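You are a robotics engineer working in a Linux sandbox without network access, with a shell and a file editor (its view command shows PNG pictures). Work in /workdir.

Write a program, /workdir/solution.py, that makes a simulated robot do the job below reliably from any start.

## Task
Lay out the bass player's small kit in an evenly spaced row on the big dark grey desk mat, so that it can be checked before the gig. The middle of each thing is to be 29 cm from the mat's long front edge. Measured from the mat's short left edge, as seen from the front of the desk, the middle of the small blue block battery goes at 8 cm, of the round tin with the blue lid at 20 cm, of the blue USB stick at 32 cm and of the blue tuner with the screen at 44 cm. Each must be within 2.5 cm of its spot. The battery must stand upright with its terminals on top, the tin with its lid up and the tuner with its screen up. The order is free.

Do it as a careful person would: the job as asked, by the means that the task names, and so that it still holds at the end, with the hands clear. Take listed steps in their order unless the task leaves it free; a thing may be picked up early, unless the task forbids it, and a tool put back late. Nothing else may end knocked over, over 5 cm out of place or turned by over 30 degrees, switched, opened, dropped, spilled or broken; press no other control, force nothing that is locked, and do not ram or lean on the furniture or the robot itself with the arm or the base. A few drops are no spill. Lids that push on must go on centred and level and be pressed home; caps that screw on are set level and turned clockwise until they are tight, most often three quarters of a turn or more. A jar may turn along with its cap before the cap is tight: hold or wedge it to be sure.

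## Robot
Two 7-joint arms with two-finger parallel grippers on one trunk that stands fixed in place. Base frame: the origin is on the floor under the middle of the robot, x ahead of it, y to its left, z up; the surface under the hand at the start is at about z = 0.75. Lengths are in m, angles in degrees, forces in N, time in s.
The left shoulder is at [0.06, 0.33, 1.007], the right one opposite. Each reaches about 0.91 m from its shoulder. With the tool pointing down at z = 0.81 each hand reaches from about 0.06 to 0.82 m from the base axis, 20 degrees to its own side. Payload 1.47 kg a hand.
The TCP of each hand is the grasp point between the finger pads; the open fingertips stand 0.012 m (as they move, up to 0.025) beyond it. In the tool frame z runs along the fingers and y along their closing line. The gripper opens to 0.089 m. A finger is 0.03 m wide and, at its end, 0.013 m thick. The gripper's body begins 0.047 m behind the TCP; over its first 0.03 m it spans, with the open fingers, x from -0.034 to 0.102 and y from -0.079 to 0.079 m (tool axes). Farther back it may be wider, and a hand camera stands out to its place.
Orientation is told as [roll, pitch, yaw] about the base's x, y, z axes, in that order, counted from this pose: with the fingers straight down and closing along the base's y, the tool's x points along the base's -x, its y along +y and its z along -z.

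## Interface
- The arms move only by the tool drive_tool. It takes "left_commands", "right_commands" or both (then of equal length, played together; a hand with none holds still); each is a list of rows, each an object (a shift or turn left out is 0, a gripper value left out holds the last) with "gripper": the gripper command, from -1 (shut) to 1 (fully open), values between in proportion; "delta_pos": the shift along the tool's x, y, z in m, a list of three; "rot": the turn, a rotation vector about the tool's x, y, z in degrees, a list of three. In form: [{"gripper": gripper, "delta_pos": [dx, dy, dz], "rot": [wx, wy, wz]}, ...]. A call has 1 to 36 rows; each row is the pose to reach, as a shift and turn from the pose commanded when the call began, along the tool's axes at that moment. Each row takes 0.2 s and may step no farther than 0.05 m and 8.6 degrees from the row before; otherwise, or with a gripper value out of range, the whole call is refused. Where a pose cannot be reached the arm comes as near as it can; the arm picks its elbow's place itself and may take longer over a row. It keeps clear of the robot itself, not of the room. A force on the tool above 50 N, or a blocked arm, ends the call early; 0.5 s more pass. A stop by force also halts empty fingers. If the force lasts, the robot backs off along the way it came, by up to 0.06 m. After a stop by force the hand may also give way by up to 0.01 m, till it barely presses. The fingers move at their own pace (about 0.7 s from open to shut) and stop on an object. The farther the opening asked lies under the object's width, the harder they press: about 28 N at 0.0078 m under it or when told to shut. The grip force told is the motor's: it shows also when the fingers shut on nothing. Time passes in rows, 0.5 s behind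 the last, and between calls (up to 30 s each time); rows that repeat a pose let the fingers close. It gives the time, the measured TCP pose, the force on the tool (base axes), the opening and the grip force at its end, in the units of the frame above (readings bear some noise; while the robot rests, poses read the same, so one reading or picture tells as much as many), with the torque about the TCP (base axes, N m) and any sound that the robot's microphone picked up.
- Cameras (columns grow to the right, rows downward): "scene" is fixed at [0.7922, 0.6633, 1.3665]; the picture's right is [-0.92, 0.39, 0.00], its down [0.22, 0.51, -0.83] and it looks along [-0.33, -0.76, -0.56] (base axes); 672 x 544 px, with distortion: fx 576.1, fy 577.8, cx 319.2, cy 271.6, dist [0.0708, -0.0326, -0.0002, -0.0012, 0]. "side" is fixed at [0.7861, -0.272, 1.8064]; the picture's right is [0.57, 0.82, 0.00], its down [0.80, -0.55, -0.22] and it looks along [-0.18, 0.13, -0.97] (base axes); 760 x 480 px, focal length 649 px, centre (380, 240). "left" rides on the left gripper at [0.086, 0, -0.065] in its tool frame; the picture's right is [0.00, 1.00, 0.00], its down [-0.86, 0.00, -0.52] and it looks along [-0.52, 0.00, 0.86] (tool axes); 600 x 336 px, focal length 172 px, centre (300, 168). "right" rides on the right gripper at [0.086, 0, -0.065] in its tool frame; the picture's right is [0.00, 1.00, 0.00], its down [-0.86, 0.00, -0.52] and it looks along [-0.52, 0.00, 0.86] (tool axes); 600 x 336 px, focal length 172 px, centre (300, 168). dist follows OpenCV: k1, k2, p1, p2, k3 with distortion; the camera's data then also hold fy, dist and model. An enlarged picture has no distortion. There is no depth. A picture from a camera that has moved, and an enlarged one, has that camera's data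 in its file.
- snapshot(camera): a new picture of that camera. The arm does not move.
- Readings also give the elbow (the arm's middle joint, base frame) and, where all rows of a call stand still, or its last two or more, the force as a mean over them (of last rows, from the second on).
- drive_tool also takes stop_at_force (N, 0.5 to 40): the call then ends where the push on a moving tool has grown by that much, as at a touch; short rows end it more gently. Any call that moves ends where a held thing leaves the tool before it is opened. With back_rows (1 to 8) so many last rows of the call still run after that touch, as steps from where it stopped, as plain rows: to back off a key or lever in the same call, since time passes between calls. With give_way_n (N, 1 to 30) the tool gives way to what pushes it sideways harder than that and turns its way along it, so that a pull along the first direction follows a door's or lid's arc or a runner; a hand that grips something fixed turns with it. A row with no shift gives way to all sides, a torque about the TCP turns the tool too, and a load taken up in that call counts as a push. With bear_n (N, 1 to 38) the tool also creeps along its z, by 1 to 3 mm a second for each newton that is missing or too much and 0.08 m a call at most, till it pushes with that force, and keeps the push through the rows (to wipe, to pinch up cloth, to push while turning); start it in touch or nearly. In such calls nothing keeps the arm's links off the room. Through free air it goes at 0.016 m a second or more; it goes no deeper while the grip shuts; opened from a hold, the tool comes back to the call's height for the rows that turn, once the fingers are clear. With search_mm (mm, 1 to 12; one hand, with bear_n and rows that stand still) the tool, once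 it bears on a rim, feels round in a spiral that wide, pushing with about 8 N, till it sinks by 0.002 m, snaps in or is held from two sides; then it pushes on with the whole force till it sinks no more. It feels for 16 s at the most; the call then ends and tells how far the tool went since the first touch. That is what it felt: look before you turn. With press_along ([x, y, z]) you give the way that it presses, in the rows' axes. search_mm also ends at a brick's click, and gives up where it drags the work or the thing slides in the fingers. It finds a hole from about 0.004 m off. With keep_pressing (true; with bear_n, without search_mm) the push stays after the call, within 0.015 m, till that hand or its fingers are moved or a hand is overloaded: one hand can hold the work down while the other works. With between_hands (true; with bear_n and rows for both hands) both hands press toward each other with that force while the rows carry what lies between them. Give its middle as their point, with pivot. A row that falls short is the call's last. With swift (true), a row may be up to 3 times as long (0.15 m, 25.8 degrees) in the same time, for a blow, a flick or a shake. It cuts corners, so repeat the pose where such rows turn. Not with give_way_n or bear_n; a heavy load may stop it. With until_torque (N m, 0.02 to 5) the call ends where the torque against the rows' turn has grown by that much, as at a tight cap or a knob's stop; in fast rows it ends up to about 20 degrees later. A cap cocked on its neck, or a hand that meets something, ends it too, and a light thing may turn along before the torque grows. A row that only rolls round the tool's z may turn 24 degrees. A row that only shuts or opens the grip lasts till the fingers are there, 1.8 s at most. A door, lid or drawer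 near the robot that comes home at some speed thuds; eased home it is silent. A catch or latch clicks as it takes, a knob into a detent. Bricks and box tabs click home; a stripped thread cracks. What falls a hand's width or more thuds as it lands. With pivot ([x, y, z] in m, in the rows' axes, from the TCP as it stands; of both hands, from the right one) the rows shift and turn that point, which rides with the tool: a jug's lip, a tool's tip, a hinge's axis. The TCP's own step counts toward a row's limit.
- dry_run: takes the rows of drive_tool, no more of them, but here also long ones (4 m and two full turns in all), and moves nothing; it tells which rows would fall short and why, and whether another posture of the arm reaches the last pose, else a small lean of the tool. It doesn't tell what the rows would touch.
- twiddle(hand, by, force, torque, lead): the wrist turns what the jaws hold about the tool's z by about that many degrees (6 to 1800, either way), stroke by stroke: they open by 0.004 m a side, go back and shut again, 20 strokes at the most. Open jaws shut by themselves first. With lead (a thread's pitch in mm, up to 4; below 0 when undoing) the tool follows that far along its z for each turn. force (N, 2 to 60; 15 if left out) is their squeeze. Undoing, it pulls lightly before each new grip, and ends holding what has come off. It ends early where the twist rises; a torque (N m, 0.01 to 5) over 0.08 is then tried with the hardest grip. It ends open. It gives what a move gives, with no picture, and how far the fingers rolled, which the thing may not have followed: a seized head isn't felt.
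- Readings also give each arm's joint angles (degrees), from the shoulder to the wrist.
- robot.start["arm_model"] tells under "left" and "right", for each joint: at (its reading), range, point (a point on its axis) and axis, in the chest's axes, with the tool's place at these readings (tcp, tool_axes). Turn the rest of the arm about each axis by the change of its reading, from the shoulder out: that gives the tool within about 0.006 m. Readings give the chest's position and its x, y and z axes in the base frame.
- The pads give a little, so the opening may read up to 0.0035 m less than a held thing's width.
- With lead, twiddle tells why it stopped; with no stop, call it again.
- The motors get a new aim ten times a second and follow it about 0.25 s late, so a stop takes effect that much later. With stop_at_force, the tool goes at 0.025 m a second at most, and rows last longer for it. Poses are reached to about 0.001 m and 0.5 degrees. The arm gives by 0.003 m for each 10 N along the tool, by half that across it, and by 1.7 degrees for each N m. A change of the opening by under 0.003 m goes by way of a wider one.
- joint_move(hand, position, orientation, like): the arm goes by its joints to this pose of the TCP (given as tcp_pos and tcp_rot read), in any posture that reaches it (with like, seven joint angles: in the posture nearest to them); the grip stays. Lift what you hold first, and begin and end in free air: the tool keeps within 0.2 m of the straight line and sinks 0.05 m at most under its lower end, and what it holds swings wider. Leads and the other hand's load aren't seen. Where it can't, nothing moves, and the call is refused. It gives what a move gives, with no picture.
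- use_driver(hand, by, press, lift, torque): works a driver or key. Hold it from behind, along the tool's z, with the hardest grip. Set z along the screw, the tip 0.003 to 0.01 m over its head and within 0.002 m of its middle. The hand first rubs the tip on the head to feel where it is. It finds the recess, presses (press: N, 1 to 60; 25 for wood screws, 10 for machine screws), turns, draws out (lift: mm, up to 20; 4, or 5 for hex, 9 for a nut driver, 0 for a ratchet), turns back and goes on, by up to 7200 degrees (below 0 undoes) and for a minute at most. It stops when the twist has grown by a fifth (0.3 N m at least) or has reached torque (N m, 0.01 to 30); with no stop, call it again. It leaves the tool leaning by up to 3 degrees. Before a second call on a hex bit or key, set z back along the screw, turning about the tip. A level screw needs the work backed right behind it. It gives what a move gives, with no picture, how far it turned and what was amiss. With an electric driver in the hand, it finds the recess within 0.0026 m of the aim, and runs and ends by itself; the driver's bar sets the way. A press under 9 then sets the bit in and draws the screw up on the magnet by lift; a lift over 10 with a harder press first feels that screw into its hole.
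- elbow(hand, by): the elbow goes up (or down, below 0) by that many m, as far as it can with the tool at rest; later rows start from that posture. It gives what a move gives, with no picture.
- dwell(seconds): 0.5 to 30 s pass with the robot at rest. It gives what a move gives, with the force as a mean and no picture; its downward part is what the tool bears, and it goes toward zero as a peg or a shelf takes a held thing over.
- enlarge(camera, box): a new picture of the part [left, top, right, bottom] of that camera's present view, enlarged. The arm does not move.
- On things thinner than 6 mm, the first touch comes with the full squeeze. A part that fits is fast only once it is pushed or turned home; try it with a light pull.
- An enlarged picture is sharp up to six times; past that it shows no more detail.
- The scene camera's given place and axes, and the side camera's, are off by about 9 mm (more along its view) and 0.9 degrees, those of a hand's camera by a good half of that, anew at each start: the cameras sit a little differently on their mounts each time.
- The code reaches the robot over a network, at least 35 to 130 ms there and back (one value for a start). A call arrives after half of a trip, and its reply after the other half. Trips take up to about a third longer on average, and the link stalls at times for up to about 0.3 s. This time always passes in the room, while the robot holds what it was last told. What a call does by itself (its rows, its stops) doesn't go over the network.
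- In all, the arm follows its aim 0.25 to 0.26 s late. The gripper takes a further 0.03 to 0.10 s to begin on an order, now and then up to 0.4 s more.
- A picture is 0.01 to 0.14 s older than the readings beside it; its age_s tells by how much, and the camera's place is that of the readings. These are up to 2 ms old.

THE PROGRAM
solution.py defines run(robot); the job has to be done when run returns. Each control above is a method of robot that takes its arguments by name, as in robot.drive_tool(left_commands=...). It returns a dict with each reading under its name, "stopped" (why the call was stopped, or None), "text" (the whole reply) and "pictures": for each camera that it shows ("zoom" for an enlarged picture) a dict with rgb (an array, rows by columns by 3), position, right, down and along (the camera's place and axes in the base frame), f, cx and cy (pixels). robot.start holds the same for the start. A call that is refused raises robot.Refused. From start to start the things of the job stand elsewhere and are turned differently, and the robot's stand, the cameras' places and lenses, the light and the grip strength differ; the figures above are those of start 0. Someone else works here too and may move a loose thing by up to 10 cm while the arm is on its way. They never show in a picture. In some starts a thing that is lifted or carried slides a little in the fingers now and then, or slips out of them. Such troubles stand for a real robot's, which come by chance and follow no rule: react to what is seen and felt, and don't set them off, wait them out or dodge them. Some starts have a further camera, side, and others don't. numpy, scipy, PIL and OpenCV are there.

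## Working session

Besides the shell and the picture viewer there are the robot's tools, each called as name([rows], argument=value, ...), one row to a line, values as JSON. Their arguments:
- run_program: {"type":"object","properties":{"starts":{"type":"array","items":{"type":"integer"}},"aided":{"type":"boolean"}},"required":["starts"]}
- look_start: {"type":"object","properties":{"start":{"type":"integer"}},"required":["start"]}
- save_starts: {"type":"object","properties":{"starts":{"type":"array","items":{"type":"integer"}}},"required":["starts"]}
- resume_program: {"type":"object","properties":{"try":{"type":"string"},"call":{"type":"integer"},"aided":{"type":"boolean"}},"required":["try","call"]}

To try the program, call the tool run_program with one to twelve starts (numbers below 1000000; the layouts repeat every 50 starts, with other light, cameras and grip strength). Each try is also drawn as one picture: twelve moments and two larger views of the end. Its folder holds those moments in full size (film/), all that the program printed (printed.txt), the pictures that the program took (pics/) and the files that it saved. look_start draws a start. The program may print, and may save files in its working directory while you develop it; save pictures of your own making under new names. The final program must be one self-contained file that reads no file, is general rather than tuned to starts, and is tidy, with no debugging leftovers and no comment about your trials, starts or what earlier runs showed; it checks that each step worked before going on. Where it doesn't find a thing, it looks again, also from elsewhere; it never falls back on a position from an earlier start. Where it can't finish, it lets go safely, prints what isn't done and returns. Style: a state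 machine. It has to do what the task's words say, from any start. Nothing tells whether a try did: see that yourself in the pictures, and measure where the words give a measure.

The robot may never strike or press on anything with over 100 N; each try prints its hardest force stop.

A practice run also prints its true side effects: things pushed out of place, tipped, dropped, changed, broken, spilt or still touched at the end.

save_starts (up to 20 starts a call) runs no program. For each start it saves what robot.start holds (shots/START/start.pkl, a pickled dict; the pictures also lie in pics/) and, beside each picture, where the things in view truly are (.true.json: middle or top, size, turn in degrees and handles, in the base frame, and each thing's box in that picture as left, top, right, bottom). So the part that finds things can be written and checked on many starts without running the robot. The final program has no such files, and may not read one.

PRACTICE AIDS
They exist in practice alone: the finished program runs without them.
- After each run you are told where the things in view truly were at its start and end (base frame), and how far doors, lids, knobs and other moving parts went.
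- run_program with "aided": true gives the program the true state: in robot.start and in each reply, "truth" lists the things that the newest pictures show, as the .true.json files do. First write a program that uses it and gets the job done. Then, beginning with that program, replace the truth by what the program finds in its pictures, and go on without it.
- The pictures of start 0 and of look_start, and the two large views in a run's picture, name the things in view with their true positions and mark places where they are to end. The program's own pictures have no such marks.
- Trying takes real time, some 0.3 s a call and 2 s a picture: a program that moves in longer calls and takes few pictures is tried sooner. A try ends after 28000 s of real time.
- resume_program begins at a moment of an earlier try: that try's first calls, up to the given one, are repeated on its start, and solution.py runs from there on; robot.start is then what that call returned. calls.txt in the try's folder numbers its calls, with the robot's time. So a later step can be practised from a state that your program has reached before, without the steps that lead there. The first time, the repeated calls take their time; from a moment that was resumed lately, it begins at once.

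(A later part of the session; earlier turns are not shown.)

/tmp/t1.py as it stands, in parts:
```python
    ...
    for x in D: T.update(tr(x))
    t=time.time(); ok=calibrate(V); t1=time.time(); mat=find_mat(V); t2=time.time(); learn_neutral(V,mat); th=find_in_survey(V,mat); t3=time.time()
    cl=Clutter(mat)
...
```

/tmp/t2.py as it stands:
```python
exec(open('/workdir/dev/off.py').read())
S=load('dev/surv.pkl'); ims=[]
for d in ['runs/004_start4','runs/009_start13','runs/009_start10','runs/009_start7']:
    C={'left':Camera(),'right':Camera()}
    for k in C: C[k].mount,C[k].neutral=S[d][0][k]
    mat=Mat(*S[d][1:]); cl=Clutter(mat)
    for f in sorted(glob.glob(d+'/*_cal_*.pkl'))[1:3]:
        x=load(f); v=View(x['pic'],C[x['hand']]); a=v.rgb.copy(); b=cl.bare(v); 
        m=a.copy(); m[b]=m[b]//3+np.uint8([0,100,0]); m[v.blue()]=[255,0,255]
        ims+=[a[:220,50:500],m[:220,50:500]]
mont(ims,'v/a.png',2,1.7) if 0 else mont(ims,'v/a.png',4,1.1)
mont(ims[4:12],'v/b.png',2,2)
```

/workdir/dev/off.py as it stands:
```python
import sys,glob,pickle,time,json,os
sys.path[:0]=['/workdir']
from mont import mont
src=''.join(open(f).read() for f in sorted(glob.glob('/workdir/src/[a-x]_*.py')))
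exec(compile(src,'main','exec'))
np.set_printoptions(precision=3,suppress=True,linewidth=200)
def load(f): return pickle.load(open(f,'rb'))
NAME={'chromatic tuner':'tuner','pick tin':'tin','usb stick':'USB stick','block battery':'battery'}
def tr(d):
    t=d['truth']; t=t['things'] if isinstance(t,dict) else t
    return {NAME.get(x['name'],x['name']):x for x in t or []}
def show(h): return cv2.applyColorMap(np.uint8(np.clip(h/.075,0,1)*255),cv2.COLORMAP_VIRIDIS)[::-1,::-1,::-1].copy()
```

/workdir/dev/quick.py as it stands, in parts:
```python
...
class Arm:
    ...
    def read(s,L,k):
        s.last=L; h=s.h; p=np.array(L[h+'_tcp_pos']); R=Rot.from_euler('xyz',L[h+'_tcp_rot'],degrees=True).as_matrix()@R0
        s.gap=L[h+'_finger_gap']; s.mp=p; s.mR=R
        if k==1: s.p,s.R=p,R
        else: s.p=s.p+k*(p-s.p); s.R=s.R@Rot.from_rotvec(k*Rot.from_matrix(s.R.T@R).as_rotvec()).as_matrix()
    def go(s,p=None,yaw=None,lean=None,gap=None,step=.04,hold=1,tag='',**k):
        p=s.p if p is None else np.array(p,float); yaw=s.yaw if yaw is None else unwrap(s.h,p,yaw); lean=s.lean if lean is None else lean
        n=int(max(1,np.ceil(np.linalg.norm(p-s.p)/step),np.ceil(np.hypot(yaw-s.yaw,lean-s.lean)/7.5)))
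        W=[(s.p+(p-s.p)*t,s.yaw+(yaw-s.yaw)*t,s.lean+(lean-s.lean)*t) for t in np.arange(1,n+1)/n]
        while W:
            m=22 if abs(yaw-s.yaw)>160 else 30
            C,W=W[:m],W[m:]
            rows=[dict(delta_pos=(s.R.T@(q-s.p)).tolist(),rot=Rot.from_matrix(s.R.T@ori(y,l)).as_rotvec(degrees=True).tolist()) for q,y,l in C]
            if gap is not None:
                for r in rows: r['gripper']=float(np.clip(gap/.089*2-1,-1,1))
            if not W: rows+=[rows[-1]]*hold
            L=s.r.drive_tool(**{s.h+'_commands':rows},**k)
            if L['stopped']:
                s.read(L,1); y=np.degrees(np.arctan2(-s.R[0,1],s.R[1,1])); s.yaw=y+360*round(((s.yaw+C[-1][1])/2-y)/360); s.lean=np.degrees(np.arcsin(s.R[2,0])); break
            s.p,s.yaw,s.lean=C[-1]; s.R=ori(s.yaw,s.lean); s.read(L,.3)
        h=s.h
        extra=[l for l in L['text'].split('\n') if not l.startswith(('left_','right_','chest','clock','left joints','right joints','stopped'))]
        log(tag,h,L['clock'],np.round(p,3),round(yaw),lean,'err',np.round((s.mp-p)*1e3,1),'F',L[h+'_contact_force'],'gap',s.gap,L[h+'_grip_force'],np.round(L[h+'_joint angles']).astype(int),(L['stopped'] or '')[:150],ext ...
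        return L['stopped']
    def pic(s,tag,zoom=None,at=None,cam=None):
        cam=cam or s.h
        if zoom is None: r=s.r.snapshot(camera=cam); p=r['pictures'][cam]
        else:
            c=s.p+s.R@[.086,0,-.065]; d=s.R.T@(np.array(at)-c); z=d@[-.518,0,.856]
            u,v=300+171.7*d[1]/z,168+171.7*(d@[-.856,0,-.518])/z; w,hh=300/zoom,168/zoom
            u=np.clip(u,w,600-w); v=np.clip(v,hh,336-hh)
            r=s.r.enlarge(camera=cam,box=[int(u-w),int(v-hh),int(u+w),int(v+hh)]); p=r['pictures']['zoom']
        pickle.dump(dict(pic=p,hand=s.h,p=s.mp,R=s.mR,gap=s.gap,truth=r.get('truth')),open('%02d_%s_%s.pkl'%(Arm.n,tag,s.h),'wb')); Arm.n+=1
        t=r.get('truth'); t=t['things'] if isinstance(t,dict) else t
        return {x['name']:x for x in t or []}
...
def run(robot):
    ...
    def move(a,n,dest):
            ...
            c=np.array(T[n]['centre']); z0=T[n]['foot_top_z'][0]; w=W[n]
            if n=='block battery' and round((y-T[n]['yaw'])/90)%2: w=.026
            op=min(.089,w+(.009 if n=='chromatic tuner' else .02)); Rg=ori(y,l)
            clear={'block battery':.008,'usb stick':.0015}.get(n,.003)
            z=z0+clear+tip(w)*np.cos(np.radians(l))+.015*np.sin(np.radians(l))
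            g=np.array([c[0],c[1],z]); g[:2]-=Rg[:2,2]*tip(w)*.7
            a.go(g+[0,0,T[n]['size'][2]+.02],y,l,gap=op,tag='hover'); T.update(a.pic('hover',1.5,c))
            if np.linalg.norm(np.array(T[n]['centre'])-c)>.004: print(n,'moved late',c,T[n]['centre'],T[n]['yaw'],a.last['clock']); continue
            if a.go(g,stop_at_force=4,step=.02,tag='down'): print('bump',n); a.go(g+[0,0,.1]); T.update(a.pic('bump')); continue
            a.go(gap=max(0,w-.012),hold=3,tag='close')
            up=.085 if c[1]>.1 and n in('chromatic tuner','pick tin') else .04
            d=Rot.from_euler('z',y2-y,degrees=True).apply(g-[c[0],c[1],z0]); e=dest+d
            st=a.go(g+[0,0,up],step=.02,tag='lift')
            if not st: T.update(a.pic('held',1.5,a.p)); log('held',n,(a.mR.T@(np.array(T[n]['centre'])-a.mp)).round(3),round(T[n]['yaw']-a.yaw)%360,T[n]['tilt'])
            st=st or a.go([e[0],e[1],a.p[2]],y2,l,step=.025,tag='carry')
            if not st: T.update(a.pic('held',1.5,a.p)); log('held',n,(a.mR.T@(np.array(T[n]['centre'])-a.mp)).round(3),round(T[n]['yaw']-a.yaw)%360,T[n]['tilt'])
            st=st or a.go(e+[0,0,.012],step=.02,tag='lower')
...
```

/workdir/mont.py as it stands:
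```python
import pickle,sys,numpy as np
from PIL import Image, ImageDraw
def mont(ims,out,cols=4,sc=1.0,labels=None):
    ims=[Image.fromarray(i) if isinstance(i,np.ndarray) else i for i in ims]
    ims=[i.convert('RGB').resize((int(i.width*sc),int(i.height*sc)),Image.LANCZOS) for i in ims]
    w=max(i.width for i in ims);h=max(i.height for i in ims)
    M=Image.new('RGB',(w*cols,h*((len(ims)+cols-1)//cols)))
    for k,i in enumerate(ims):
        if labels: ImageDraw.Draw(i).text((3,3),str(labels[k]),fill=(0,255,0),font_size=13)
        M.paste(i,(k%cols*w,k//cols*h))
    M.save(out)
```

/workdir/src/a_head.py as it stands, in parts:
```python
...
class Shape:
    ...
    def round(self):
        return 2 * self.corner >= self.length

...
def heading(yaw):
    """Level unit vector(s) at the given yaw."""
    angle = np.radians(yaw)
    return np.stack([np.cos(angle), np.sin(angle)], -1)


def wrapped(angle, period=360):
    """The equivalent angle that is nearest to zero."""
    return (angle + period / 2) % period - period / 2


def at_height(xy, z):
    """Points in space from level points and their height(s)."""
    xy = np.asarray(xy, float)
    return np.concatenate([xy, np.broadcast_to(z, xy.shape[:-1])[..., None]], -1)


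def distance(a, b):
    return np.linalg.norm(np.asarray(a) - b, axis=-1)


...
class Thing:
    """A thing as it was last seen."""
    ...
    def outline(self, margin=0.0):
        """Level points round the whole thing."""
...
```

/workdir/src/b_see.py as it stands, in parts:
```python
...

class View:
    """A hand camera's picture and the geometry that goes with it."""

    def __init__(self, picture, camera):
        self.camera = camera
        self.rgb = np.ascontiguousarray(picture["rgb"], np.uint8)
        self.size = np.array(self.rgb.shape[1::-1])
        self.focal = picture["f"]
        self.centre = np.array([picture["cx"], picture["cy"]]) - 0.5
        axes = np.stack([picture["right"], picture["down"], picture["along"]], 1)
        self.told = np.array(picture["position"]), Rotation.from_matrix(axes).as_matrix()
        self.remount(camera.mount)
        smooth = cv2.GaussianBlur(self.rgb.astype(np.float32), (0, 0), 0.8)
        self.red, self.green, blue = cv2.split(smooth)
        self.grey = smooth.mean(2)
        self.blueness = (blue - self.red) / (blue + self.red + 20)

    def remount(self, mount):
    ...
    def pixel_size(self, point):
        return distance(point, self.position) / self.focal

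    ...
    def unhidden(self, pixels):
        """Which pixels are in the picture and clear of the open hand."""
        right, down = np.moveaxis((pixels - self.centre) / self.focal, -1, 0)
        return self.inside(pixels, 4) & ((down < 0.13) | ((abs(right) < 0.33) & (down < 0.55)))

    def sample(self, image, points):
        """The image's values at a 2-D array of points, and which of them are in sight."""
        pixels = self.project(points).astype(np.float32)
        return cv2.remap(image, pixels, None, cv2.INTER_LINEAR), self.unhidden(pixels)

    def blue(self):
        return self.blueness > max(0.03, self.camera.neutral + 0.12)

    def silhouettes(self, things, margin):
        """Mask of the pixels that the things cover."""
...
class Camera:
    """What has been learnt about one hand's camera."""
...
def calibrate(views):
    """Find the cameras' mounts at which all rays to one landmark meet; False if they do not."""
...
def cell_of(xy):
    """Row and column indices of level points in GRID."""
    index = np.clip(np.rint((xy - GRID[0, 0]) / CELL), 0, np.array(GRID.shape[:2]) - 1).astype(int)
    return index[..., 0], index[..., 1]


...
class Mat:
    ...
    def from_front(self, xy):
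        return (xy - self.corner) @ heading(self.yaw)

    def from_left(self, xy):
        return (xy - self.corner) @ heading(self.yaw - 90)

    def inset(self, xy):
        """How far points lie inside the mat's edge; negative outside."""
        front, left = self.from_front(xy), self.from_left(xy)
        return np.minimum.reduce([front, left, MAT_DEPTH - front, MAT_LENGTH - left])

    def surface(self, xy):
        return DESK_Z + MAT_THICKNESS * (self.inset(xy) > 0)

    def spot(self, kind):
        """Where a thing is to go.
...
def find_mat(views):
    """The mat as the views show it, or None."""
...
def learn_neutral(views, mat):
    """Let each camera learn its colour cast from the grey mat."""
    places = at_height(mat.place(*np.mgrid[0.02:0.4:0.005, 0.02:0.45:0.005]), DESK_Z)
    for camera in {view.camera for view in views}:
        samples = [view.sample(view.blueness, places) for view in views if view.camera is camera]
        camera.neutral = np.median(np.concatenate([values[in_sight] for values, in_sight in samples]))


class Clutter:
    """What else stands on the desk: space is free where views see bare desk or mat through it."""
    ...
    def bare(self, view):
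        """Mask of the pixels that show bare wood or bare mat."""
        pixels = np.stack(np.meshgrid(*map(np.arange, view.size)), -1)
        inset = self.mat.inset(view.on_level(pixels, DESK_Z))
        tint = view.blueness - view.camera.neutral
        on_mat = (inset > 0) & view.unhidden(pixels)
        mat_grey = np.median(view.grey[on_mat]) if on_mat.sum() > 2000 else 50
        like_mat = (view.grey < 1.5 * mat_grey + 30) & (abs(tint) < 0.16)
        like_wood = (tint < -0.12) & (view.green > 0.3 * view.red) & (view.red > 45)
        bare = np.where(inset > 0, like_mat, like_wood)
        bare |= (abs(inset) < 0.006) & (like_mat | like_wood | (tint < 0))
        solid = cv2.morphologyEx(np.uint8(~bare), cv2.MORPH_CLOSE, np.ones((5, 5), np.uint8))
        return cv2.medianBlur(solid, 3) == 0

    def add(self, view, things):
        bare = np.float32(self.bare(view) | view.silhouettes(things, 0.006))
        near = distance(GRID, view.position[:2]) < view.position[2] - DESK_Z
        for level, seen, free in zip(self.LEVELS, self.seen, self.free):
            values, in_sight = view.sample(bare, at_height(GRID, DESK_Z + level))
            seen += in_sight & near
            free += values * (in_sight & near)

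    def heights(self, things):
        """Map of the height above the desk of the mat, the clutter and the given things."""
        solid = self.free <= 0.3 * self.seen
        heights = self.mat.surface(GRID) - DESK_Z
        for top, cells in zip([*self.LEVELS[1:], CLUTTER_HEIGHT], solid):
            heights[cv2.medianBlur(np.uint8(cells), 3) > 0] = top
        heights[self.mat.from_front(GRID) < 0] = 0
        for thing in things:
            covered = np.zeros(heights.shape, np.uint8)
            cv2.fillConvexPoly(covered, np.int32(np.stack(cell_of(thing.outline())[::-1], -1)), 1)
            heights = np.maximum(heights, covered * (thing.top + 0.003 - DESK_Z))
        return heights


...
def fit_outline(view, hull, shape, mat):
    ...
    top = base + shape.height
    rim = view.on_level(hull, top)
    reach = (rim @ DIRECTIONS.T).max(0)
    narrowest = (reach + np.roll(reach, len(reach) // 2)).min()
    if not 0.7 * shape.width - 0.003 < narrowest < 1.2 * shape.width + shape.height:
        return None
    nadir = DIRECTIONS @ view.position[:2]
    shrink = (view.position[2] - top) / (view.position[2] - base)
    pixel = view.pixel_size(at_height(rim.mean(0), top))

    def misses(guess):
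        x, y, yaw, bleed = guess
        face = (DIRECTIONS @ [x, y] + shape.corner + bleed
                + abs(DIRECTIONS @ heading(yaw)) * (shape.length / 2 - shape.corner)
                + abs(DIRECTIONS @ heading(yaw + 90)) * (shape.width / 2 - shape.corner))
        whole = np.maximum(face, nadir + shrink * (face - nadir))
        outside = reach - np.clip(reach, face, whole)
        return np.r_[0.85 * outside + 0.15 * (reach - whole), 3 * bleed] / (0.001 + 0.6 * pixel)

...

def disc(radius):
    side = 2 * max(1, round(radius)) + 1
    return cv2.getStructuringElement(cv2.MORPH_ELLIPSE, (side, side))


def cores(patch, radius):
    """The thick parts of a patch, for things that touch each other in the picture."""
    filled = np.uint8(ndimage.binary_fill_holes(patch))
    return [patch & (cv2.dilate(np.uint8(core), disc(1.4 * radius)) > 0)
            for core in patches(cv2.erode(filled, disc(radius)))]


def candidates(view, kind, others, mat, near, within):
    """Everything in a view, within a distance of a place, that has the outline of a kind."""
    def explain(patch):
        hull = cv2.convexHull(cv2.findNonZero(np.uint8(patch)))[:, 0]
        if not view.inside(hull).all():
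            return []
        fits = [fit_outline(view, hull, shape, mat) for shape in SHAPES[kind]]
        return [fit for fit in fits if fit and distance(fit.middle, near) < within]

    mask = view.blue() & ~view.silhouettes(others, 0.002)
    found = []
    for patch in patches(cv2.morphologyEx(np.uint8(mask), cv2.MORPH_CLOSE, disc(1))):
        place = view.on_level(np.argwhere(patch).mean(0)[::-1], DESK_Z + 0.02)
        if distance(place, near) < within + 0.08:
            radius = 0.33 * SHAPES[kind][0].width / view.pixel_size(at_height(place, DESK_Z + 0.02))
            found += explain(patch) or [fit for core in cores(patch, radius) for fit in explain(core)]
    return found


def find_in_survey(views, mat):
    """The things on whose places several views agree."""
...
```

View /workdir/v/b.png

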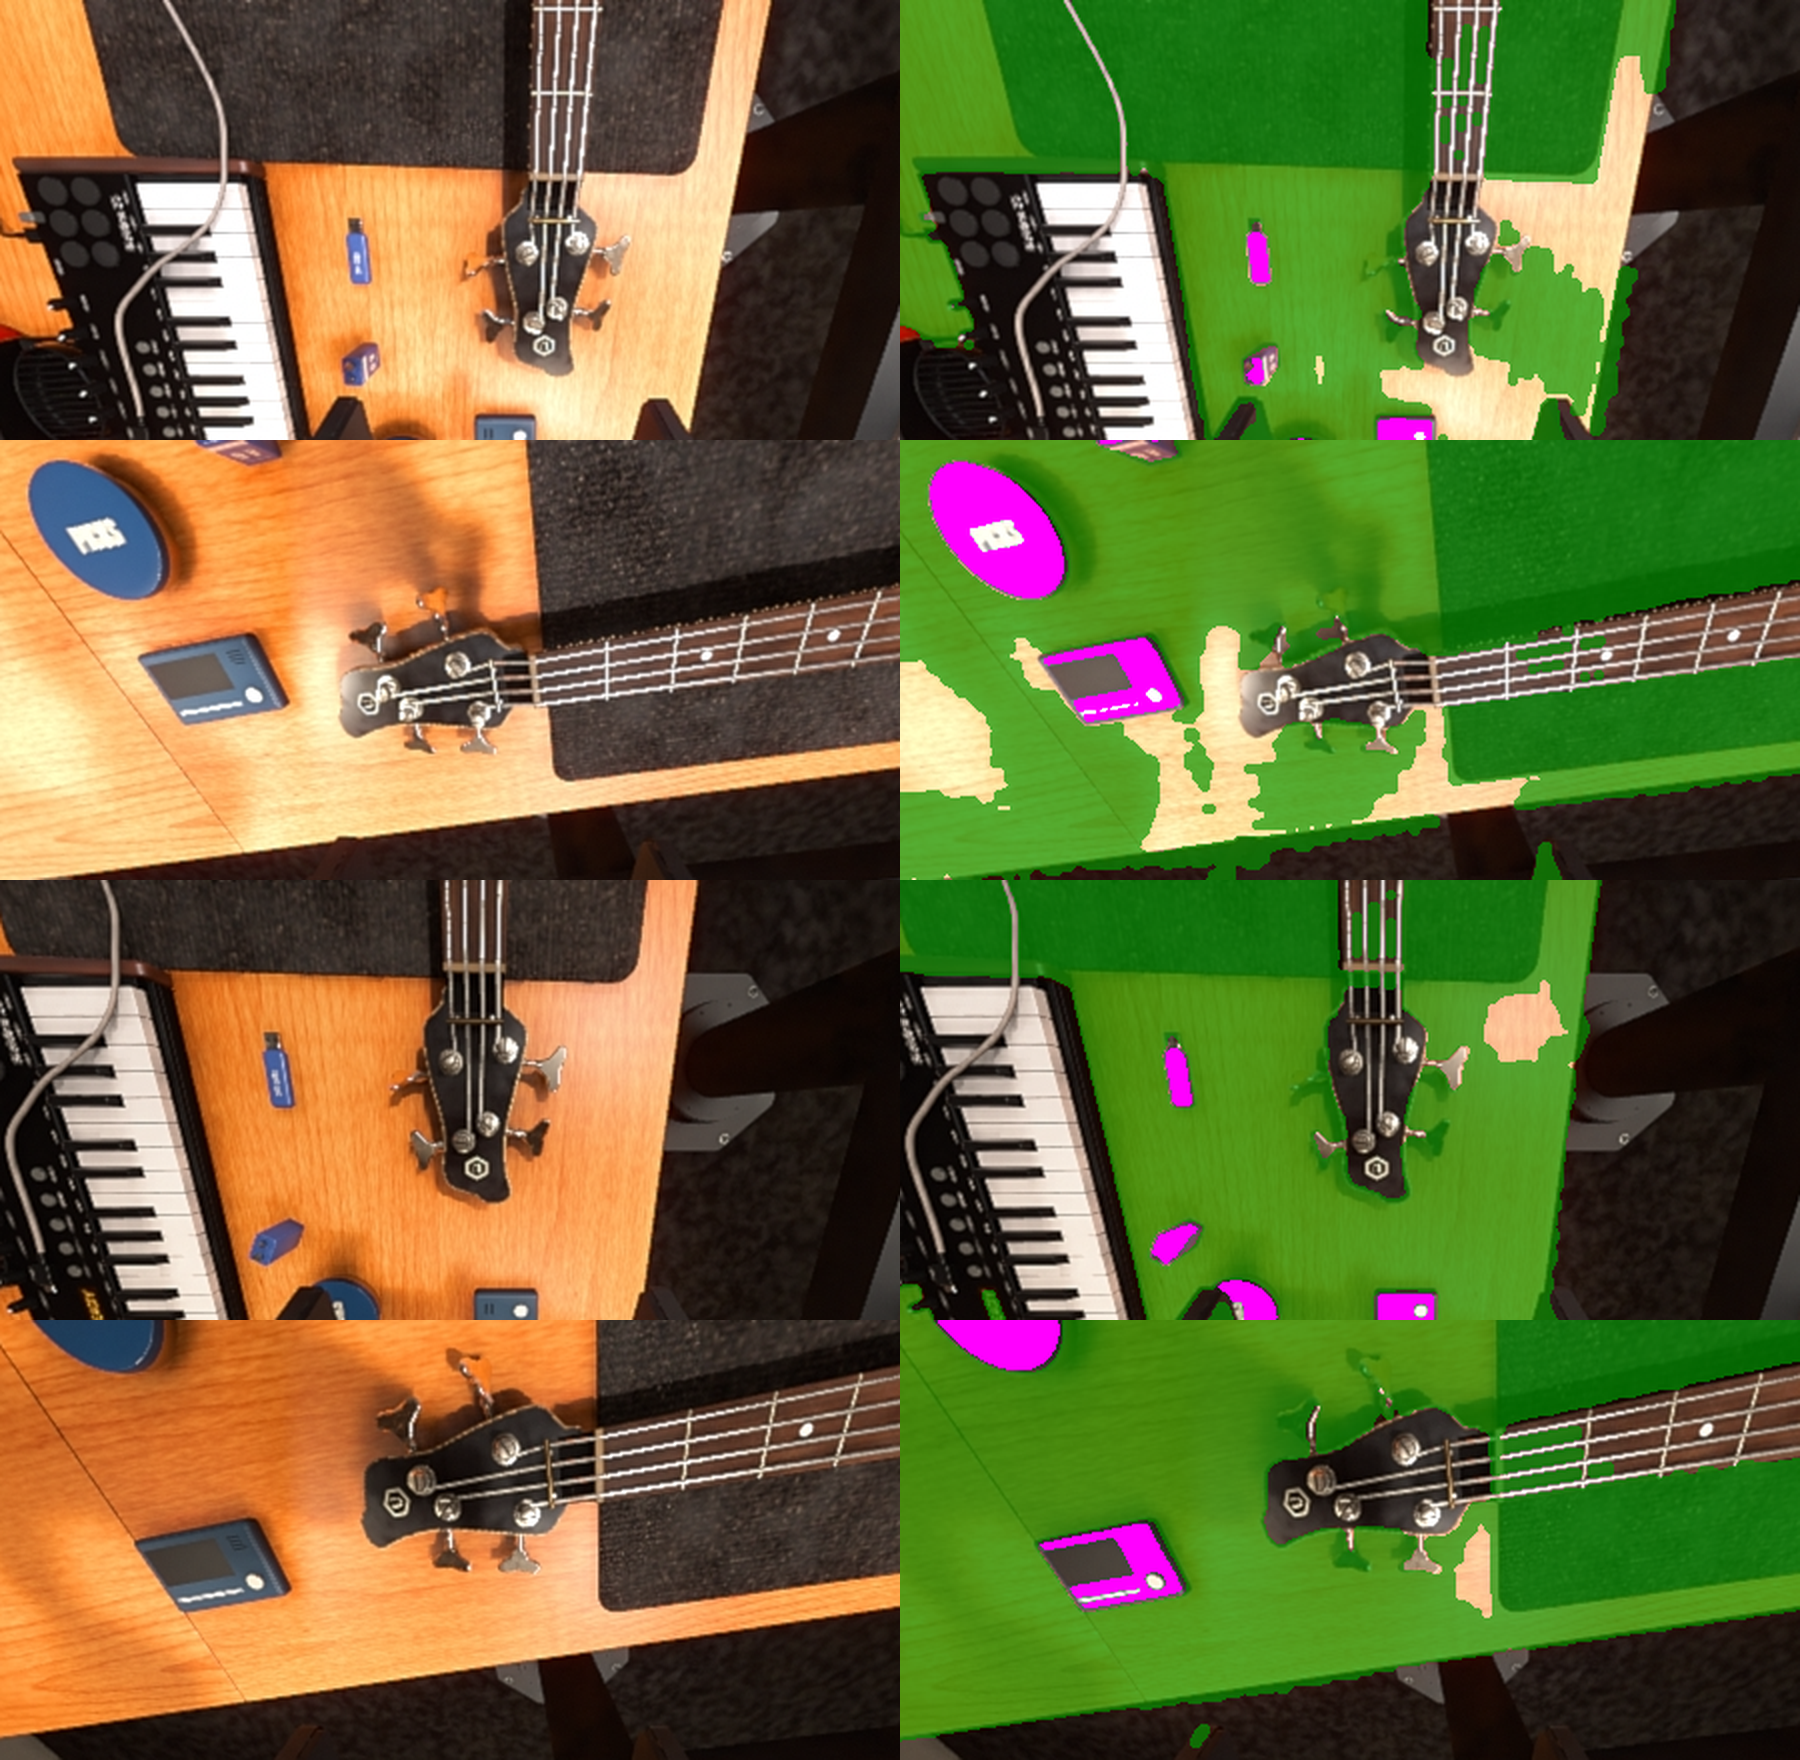

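```bash
cd /workdir && python - <<'E'
import re
p='src/b_see.py'; s=open(p).read()
s=s.replace('''        self.red, self.green, blue = cv2.split(smooth)
        self.grey = smooth.mean(2)
        self.blueness = (blue - self.red) / (blue + self.red + 20)
''','''        self.red, self.green, self.blue = cv2.split(smooth)
        self.grey = smooth.mean(2)
        self.blueness = (self.blue - self.red) / (self.blue + self.red + 20)
''')
s=s.replace('''    def blue(self):
        return self.blueness > max(0.03, self.camera.neutral + 0.12)
''','''    def blue_mask(self):
        """Mask of the blue pixels, its border set where the colour is half-way to its surround."""
        sure = np.uint8(self.blueness > max(0.03, self.camera.neutral + 0.12))
        tone = self.blue - self.red
        half_way = (cv2.erode(tone, disc(4)) + cv2.dilate(tone, disc(4))) / 2
        border = (cv2.dilate(sure, disc(2)) > 0) & (tone > half_way)
        return border | (cv2.erode(sure, disc(1)) > 0)
''')
s=s.replace('view.blue() &','view.blue_mask() &')
a=s.index('def disc(radius):'); b=s.index('def cores(')
d=s[a:b]; s=s[:a]+s[b:]
s=s.replace('class View:',d+'class View:')
a=s.index('        on_mat = (inset > 0) & view.unhidden'); b=s.index('    def add(self, view, things):')
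s=s[:a]+'''        on_mat = (inset > 0) & view.unhidden(pixels)
        mat_grey = np.median(view.grey[on_mat]) if on_mat.sum() > 2000 else 50
        like_mat = (view.grey < 1.5 * mat_grey + 30) & (abs(tint) < 0.16)
        like_wood = (view.red - view.blue > 35) & (view.green > 0.3 * view.red) & (view.red > 80)
        brightest, darkest = cv2.dilate(view.red, disc(2)), cv2.erode(view.red, disc(2))
        smooth = brightest - darkest < 0.2 * brightest + 10
        bare = np.where(inset > 0, like_mat, like_wood & smooth)
        edge = abs(inset) < 0.004 + 3 * view.pixel_size(at_height(view.position[:2], DESK_Z))
        bare |= edge & (like_mat | like_wood | (view.red - view.blue > 15))
        solid = cv2.morphologyEx(np.uint8(~bare), cv2.MORPH_CLOSE, disc(3))
        return cv2.morphologyEx(solid, cv2.MORPH_OPEN, disc(1)) == 0

'''+s[b:]
s=s.replace("pixel = view.pixel_size(at_height(rim.mean(0), top))","""slant = distance(rim.mean(0), view.position[:2]) / (view.position[2] - top)
    noise = 0.0008 + 0.001 * slant + 0.6 * view.pixel_size(at_height(rim.mean(0), top))""")
s=s.replace("3 * bleed] / (0.001 + 0.6 * pixel)","3 * bleed] / noise")
s=s.replace("self.free <= 0.3 * self.seen","self.free <= 0.5 * self.seen")
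s=s.replace("view.silhouettes(things, 0.006)","view.silhouettes(things, 0.01)")
open(p,'w').write(s)
E
sed -i 's/v.blue()/v.blue_mask()/' /tmp/t2.py; python /tmp/t2.py; sed -i 's/ok=calibrate(V)/ok=1; S=load("dev\/surv.pkl"); [setattr(C[k],"mount",S[d][0][k][0]) for k in C]; [v.remount(v.camera.mount) for v in V]/; /dm/d' /tmp/t1.py; python /tmp/t1.py
```

```text
runs/004_start0 1 corner [ 0.34  -0.016] -1.13 neutral [-0.08, -0.1] t [0.  4.  4.9 2.9] spots [ 0.621 -0.099] [ 0.618 -0.459]
    {'tuner': ([-0.4, -0.7], -1, np.float64(0.48), 0.017), 'tin': ([1.1, 0.8], -90, np.float64(0.23), 0.023), 'USB stick': ([-0.5, 13.7], -4, np.float64(0.25), 0.018), 'battery': ([0.6, 0.3], 1, np.float64(0.35), 0.045)}
runs/004_start4 1 corner [ 0.34  -0.016] -1.19 neutral [-0.18, -0.15] t [0.  3.5 8.5 3.4] spots [ 0.621 -0.099] [ 0.617 -0.459]
    {'tin': ([-1.6, -1.7], 87, np.float64(0.38), 0.023), 'USB stick': ([-5.0, 13.1], -4, np.float64(0.21), 0.018), 'battery': ([-2.6, -0.7], 3, np.float64(0.55), 0.045)}
runs/009_start1 1 corner [ 0.34  -0.016] -1.02 neutral [-0.15, -0.17] t [0.  3.6 7.  2.4] spots [ 0.622 -0.099] [ 0.619 -0.459]
    {'tin': ([0.7, -0.3], -90, np.float64(0.26), 0.023), 'USB stick': ([-0.2, 12.9], -3, np.float64(0.37), 0.018), 'battery': ([0.8, -0.1], -3, np.float64(0.4), 0.045)}
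runs/009_start10 1 corner [ 0.34  -0.015] -1.18 neutral [-0.14, -0.15] t [0.  2.7 2.9 3. ] spots [ 0.621 -0.098] [ 0.617 -0.458]
    {'tuner': ([-1.3, -3.5], 1, np.float64(0.53), 0.017), 'USB stick': ([-5.0, 12.2], -4, np.float64(0.21), 0.018), 'battery': ([-2.7, -0.7], -1, np.float64(0.22), 0.045)}
runs/009_start13 1 corner [ 0.34  -0.016] -1.27 neutral [-0.11, -0.15] t [0.  3.1 3.3 2.4] spots [ 0.621 -0.099] [ 0.617 -0.459]
    {'tuner': ([-0.2, -4.9], 1, np.float64(0.64), 0.017), 'tin': ([-0.2, -0.2], 86, np.float64(0.49), 0.023), 'USB stick': ([-2.9, 9.7], -2, np.float64(0.24), 0.018), 'battery': ([-1.8, -0.9], -11, np.float64(0.66), 0.045)}
runs/009_start22 1 corner [ 0.34  -0.016] -1.14 neutral [-0.12, -0.12] t [0.  2.8 5.9 2.6] spots [ 0.621 -0.099] [ 0.618 -0.459]
    {'tuner': ([0.0, -3.3], -1, np.float64(0.53), 0.017), 'tin': ([0.9, 2.1], -1, np.float64(0.45), 0.023), 'USB stick': ([-3.9, 13.2], -3, np.float64(0.2), 0.018), 'battery': ([-5.2, -2.2], 90, np.float64(0.52), 0.045)}
runs/009_start6 1 corner [ 0.34  -0.016] -1.08 neutral [-0.14, -0.16] t [0.  3.1 5.7 2.7] spots [ 0.621 -0.099] [ 0.618 -0.459]
    {'tuner': ([-0.2, -2.6], 0, np.float64(0.45), 0.017), 'tin': ([0.0, -0.6], -90, np.float64(0.24), 0.023), 'USB stick': ([-2.7, 11.9], -4, np.float64(0.22), 0.018), 'battery': ([-0.9, -0.8], -2, np.float64(0.48), 0.045)}
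runs/009_start7 1 corner [ 0.34  -0.016] -1.05 neutral [-0.07, -0.11] t [0.  3.5 5.9 3. ] spots [ 0.621 -0.098] [ 0.618 -0.458]
    {'tuner': ([-0.6, -1.8], -1, np.float64(0.45), 0.017), 'tin': ([0.1, 0.8], -90, np.float64(0.29), 0.023), 'USB stick': ([-1.1, 10.6], -1, np.float64(0.49), 0.018), 'battery': ([0.1, 0.4], -3, np.float64(0.43), 0.045)}
```

View /workdir/v/a.png

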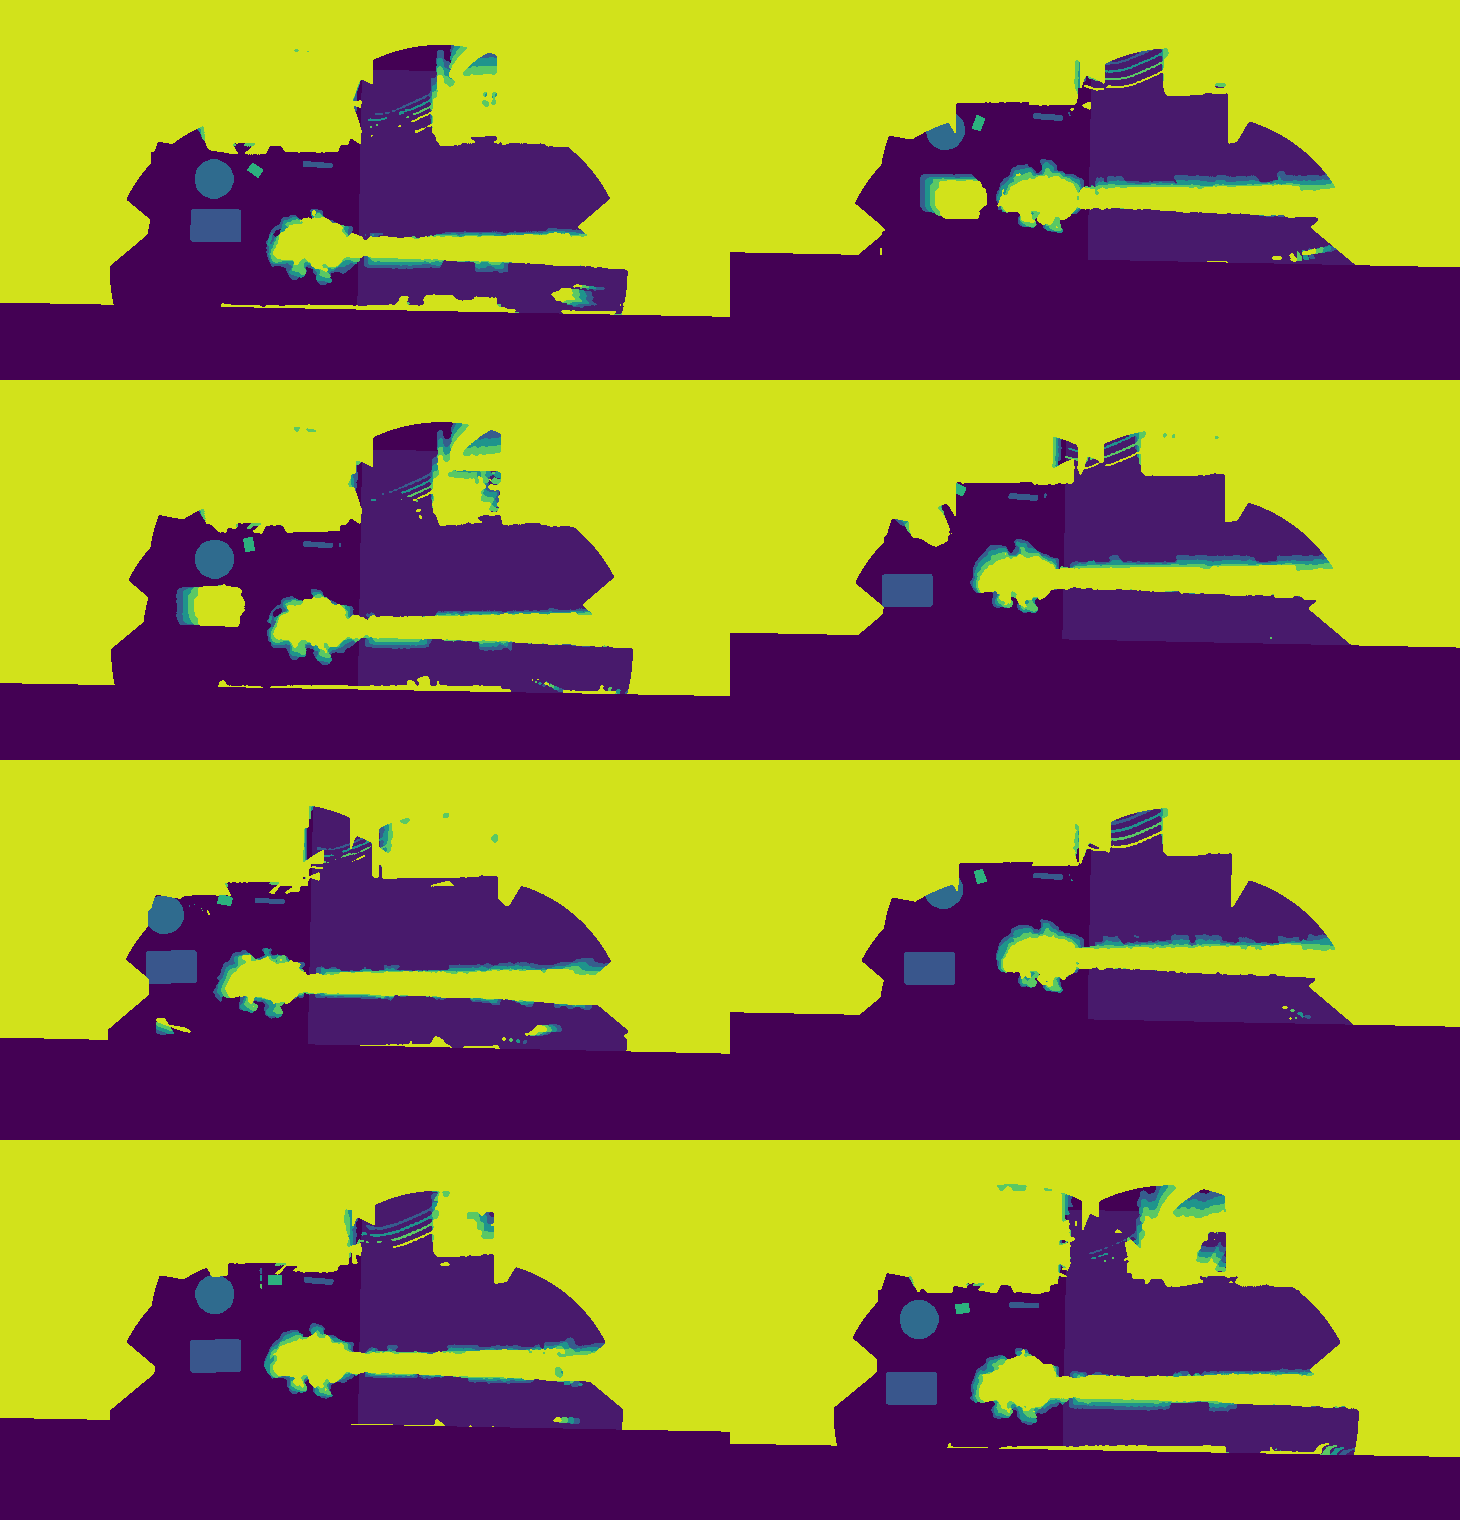

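```bash
cd /workdir/src && cat > d_arm.py <<'E'
# ---------------------------------------------------------------------- arms
# A pose is [x, y, z, yaw, lean].  The fingers close at right angles to the yaw's
# heading, and a lean about that line raises the camera's side of the hand.

FULL_GAP = 0.089
POINTING_DOWN = np.diag([-1.0, 1.0, -1.0])
CAMERA_PLACE = np.array([0.086, 0.0, -0.065])
CAMERA_AXES = np.array([[0.0, 1.0, 0.0], [-0.856, 0.0, -0.518], [-0.518, 0.0, 0.856]]).T
PICTURE_SIZE, PICTURE_FOCAL = np.array([600, 336]), 172
SAFE_Z = DESK_Z + CLUTTER_HEIGHT + 0.015    # the hand travels freely above this
MAX_TWIST = 145         # of the wrist, to either side of its middle
MIN_SLACK = 0.012
TOUCH_FORCE = 3.5


class Trouble(Exception):
    """A step did not go as commanded."""


def tool_axes(yaw, lean):
    yaw, lean = np.broadcast_arrays(yaw, np.radians(lean))
    x = at_height(-heading(yaw) * np.cos(lean)[..., None], np.sin(lean))
    y = at_height(heading(yaw + 90), 0.0)
    return np.stack([x, y, np.cross(x, y)], -1)


def carried(poses, points):
    """Where points that ride with the tool are at each pose."""
    return poses[..., None, :3] + points @ np.swapaxes(tool_axes(poses[..., 3], poses[..., 4]), -1, -2)


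def raised(poses, lift):
    return poses + np.multiply.outer(lift, [0, 0, 1, 0, 0])


def fingertip(gap):
    """How far the fingertips stand beyond the TCP; they swing on links 56 mm long."""
    return np.sqrt(0.056 ** 2 - ((gap - 0.017) / 2) ** 2) - 0.0307


def hand_outline(gap):
    """Points on the underside of the hand, in tool axes, with a margin under all but the fingers."""
    tip, half = fingertip(gap), gap / 2
    parts = [([-0.016, 0, 0.016], [half + 0.003, half + 0.013], tip),
             ([-0.016, 0, 0.016], [half + 0.018], tip - 0.02),
             ([-0.016, 0.016], [half + 0.025], tip - 0.04),
             ([-0.016, 0.016], [half + 0.031], tip - 0.055),
             ([-0.008, 0.008], [0.065, 0.085], -0.039),         # knuckles
             ([-0.026, 0.026], [0.016, 0.05], -0.041),          # palm
             ([-0.056], [0.014, 0.04], -0.075),
             ([0.074, 0.104], [0.014, 0.04], -0.06),            # camera
             ([-0.065, 0.065], [0.02, 0.05], -0.13)]            # wrist
    return np.array([[x, side * y, z] for xs, ys, z in parts for x in xs for y in ys for side in (-1, 1)])


def clear_of_desk(pose):
    """The pose, raised until the whole hand is above everything on the desk."""
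    return raised(pose, max(0.0, SAFE_Z - carried(pose, hand_outline(0.02))[:, 2].min()))


class Arm:
    """One arm with its gripper and its camera."""

    def __init__(self, robot, side):
        self.robot, self.side = robot, side
        self.sign = 1 if side == "left" else -1
        self.shoulder = np.array([0.06, 0.33 * self.sign, 1.007])
        self.camera = Camera()
        self.position, self.axes = np.zeros(3), POINTING_DOWN
        self.parked = False
        self.note(robot.start)

    def note(self, reply, trust=1.0):
        """Take in the readings, drawing the commanded pose towards the measured one."""
        turn = Rotation.from_euler("xyz", reply[f"{self.side}_tcp_rot"], degrees=True)
        error = Rotation.from_matrix(self.axes.T @ turn.as_matrix() @ POINTING_DOWN).as_rotvec()
        self.axes = self.axes @ Rotation.from_rotvec(trust * error).as_matrix()
        self.position = self.position + trust * (reply[f"{self.side}_tcp_pos"] - self.position)
        self.gap = reply[f"{self.side}_finger_gap"]
        self.squeeze = reply[f"{self.side}_grip_force"]
        self.joints = np.array(reply[f"{self.side}_joint angles"])

    def bearing(self, points):
        """Direction of points from the shoulder."""
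        return np.degrees(np.arctan2(points[..., 1] - self.shoulder[1], points[..., 0] - self.shoulder[0]))

    def twist(self, poses):
        """How far poses turn the wrist from its middle, at which the camera faces the shoulder."""
        return wrapped(poses[..., 3] - self.bearing(poses) - 180)

    def slack(self, poses):
        """How much farther the arm could stretch at the poses."""
        along = tool_axes(poses[..., 3], poses[..., 4])[..., 2]
        wrist = poses[..., :3] - 0.247 * along - self.shoulder
        axial = (wrist * along).sum(-1)
        return 0.648 - np.hypot(axial, distance(wrist, axial[..., None] * along) - 0.076)

    def unwound(self, pose):
        """The pose with the one yaw, of all that mean the same, that the wrist can turn to."""
        return np.array([*pose[:3], self.bearing(pose) + 180 + self.twist(pose), pose[4]])

    @property
    def pose(self):
        yaw = np.degrees(np.arctan2(-self.axes[0, 1], self.axes[1, 1]))
        by_joint = self.bearing(self.position) + 180 + self.sign * self.joints[6]
        lean = np.degrees(np.arcsin(self.axes[2, 0]))
        return np.array([*self.position, by_joint + wrapped(yaw - by_joint), lean])

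    def path(self, poses, step, turn):
        """Evenly spaced poses from the present one through the given ones."""
        path = [self.pose]
        for pose in map(self.unwound, poses):
            change = pose - path[-1]
            count = max(1, int(np.ceil(max(distance(change[:3], 0) / step, np.hypot(*change[3:]) / turn))))
            path.extend(np.linspace(path[-1], pose, count + 1)[1:])
        return path[1:]

    def commands(self, path, gap=None):
        grip = {} if gap is None else {"gripper": float(np.clip(2 * gap / FULL_GAP - 1, -1, 1))}
        rows = [{"delta_pos": ((pose[:3] - self.position) @ self.axes).tolist(),
                 "rot": Rotation.from_matrix(self.axes.T @ tool_axes(*pose[3:])).as_rotvec(degrees=True).tolist(),
                 **grip} for pose in path]
        return {f"{self.side}_commands": rows}

    def can_follow(self, poses):
        return "fall short" not in self.robot.dry_run(**self.commands(self.path(poses, 0.5, 60)))["text"]

    def follow(self, poses, step=0.04, gap=None, **options):
        """Move through the poses; returns whether a move with stop_at_force was stopped."""
        self.parked = False
        path = self.path(poses, step, 7.5)
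        for first in range(0, len(path), 22):
            part = path[first:first + 22]
            reply = self.robot.drive_tool(**self.commands(part + part[-1:], gap), **options)
            missed = distance(reply[f"{self.side}_tcp_pos"], part[-1][:3]) > 0.012
            if reply["stopped"] or missed or "bear_n" in options:
                self.note(reply)
            else:
                self.position, self.axes = part[-1][:3], tool_axes(*part[-1][3:])
                self.note(reply, trust=0.3)
            if reply["stopped"] and "stop_at_force" in options:
                return True
            if reply["stopped"] or missed:
                raise Trouble(reply["stopped"] or f"the {self.side} hand fell short")
        return False

    def feel_down(self, pose, step=0.01):
        """Go down to the pose, stopping at a touch; returns whether there was one."""
        return self.follow([pose], step, stop_at_force=TOUCH_FORCE)

    def set_gap(self, gap):
        self.note(self.robot.drive_tool(**self.commands([self.pose] * 4, gap)), trust=0.3)

    def rise(self):
        """Go straight up out of the clutter."""
        pose = clear_of_desk(self.pose)
        if pose[2] > self.position[2] + 0.005:
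            self.follow([pose], 0.02)

    def within_reach(self, pose):
        """The pose, drawn in towards the shoulder as far as it has to be."""
        pose = np.array(pose, float)
        while self.slack(pose) < MIN_SLACK + 0.005:
            pose[:2] -= 0.005 * heading(self.bearing(pose))
        return pose

    def view_from(self, xy, height, yaw=None, lean=15):
        """Bring the camera to a height above a place on the desk, or as near as it comes."""
        yaw = self.bearing(xy) + 180 if yaw is None else yaw
        position = at_height(xy, DESK_Z + height) - tool_axes(yaw, lean) @ CAMERA_PLACE
        pose = self.within_reach([*position, yaw, lean])
        pose[3] = self.bearing(pose) + 180 + np.clip(self.twist(pose), -MAX_TWIST, MAX_TWIST)
        self.rise()
        self.follow([self.within_reach(pose)], gap=FULL_GAP)

    def snapshot(self):
        return View(self.robot.snapshot(camera=self.side)["pictures"][self.side], self.camera)

    def close_up(self, point, zoom):
        """An enlarged picture round a point."""
        local = ((point - self.position) @ self.axes - CAMERA_PLACE) @ CAMERA_AXES
        half = PICTURE_SIZE / (2 * zoom)
        middle = np.clip(PICTURE_SIZE / 2 + PICTURE_FOCAL * local[:2] / local[2], half, PICTURE_SIZE - half)
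        box = np.rint(np.r_[middle - half, middle + half]).astype(int).tolist()
        return View(self.robot.enlarge(camera=self.side, box=box)["pictures"]["zoom"], self.camera)

    def park(self):
        """Withdraw to the side, out of the other arm's way, and take up the elbow-up posture."""
        if self.parked:
            return
        self.rise()
        if self.position[2] < 0.98:
            self.follow([self.within_reach(raised(self.pose, 1.0 - self.position[2]))])
        place = np.array([0.52, 0.62 * self.sign, 1.05])
        bearing = self.bearing(place)
        try:
            self.note(self.robot.joint_move(hand=self.side, position=place.tolist(),
                                            orientation=[0, 0, float(wrapped(bearing + 180))],
                                            like=[float(-self.sign * bearing), 20, 0, 90, 0, 70, 0]))
        except self.robot.Refused:
            pass
        if distance(self.position, place) > 0.02:
            self.follow([np.array([*place, bearing + 180, 0])])
        self.parked = True


E
cat > e_plan.py <<'E'
# ------------------------------------------------------------------ planning
# Costs are rough measures of risk; setting a thing down on the way costs STOPOVER.

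STOPOVER = 2.0
SQUEEZE = 0.012         # the gap is commanded this far under a thing's width
LEANS = (0, 10, 20, 30)


@dataclass(frozen=True)
class Stance:
    """How the hand stands to a resting thing that it grips."""
    shape: Shape
    width: float    # between the pads
    turn: float     # the hand's yaw less the thing's
    lean: float
    ahead: float    # of the TCP from the thing's middle, along the hand's heading
    above: float    # of the TCP from the surface

    def poses(self, middles, yaws, bases):
        yaws = np.asarray(yaws) + self.turn
        x, y = np.moveaxis(middles + self.ahead * heading(yaws), -1, 0)
        return np.stack(np.broadcast_arrays(x, y, bases + self.above, yaws, self.lean), -1)

    def load(self):
        """Points all over the thing's top and bottom, in tool axes."""
        rim = Thing(self.shape, -heading(-self.turn) * self.shape.stub / 2, -self.turn, 0).outline()
        rim = np.r_[rim, (rim + np.roll(rim, 1, 0)) / 2]
        spread = np.concatenate([rim, rim[::3] / 2, [[0, 0]]])
        points = np.r_[at_height(spread, 0.0), at_height(rim[::3], self.shape.height)]
        return (points - [self.ahead, 0, self.above]) @ tool_axes(0, self.lean)


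@dataclass(frozen=True)
class Grip:
    pick: Stance
    put: Stance
    cost: float


def stance_on(shape, turn, lean, clearance):
    """The stance with the fingertips at a clearance and the pads' hold centred on the thing."""
    width = shape.length if turn % 180 else shape.width
    pad = np.mgrid[-0.015:0.015:31j, 0:0:1j, -0.04:0:41j].reshape(3, -1).T + [0, 0, fingertip(width)]
    pad = pad @ tool_axes(0, lean).T
    above = clearance - pad[:, 2].min()
    return Stance(shape, width, turn, lean, -pad[pad[:, 2] + above < shape.height, 0].mean(), above)


def plain_grips(shape):
    """Grips that set a thing down the way it was picked up."""
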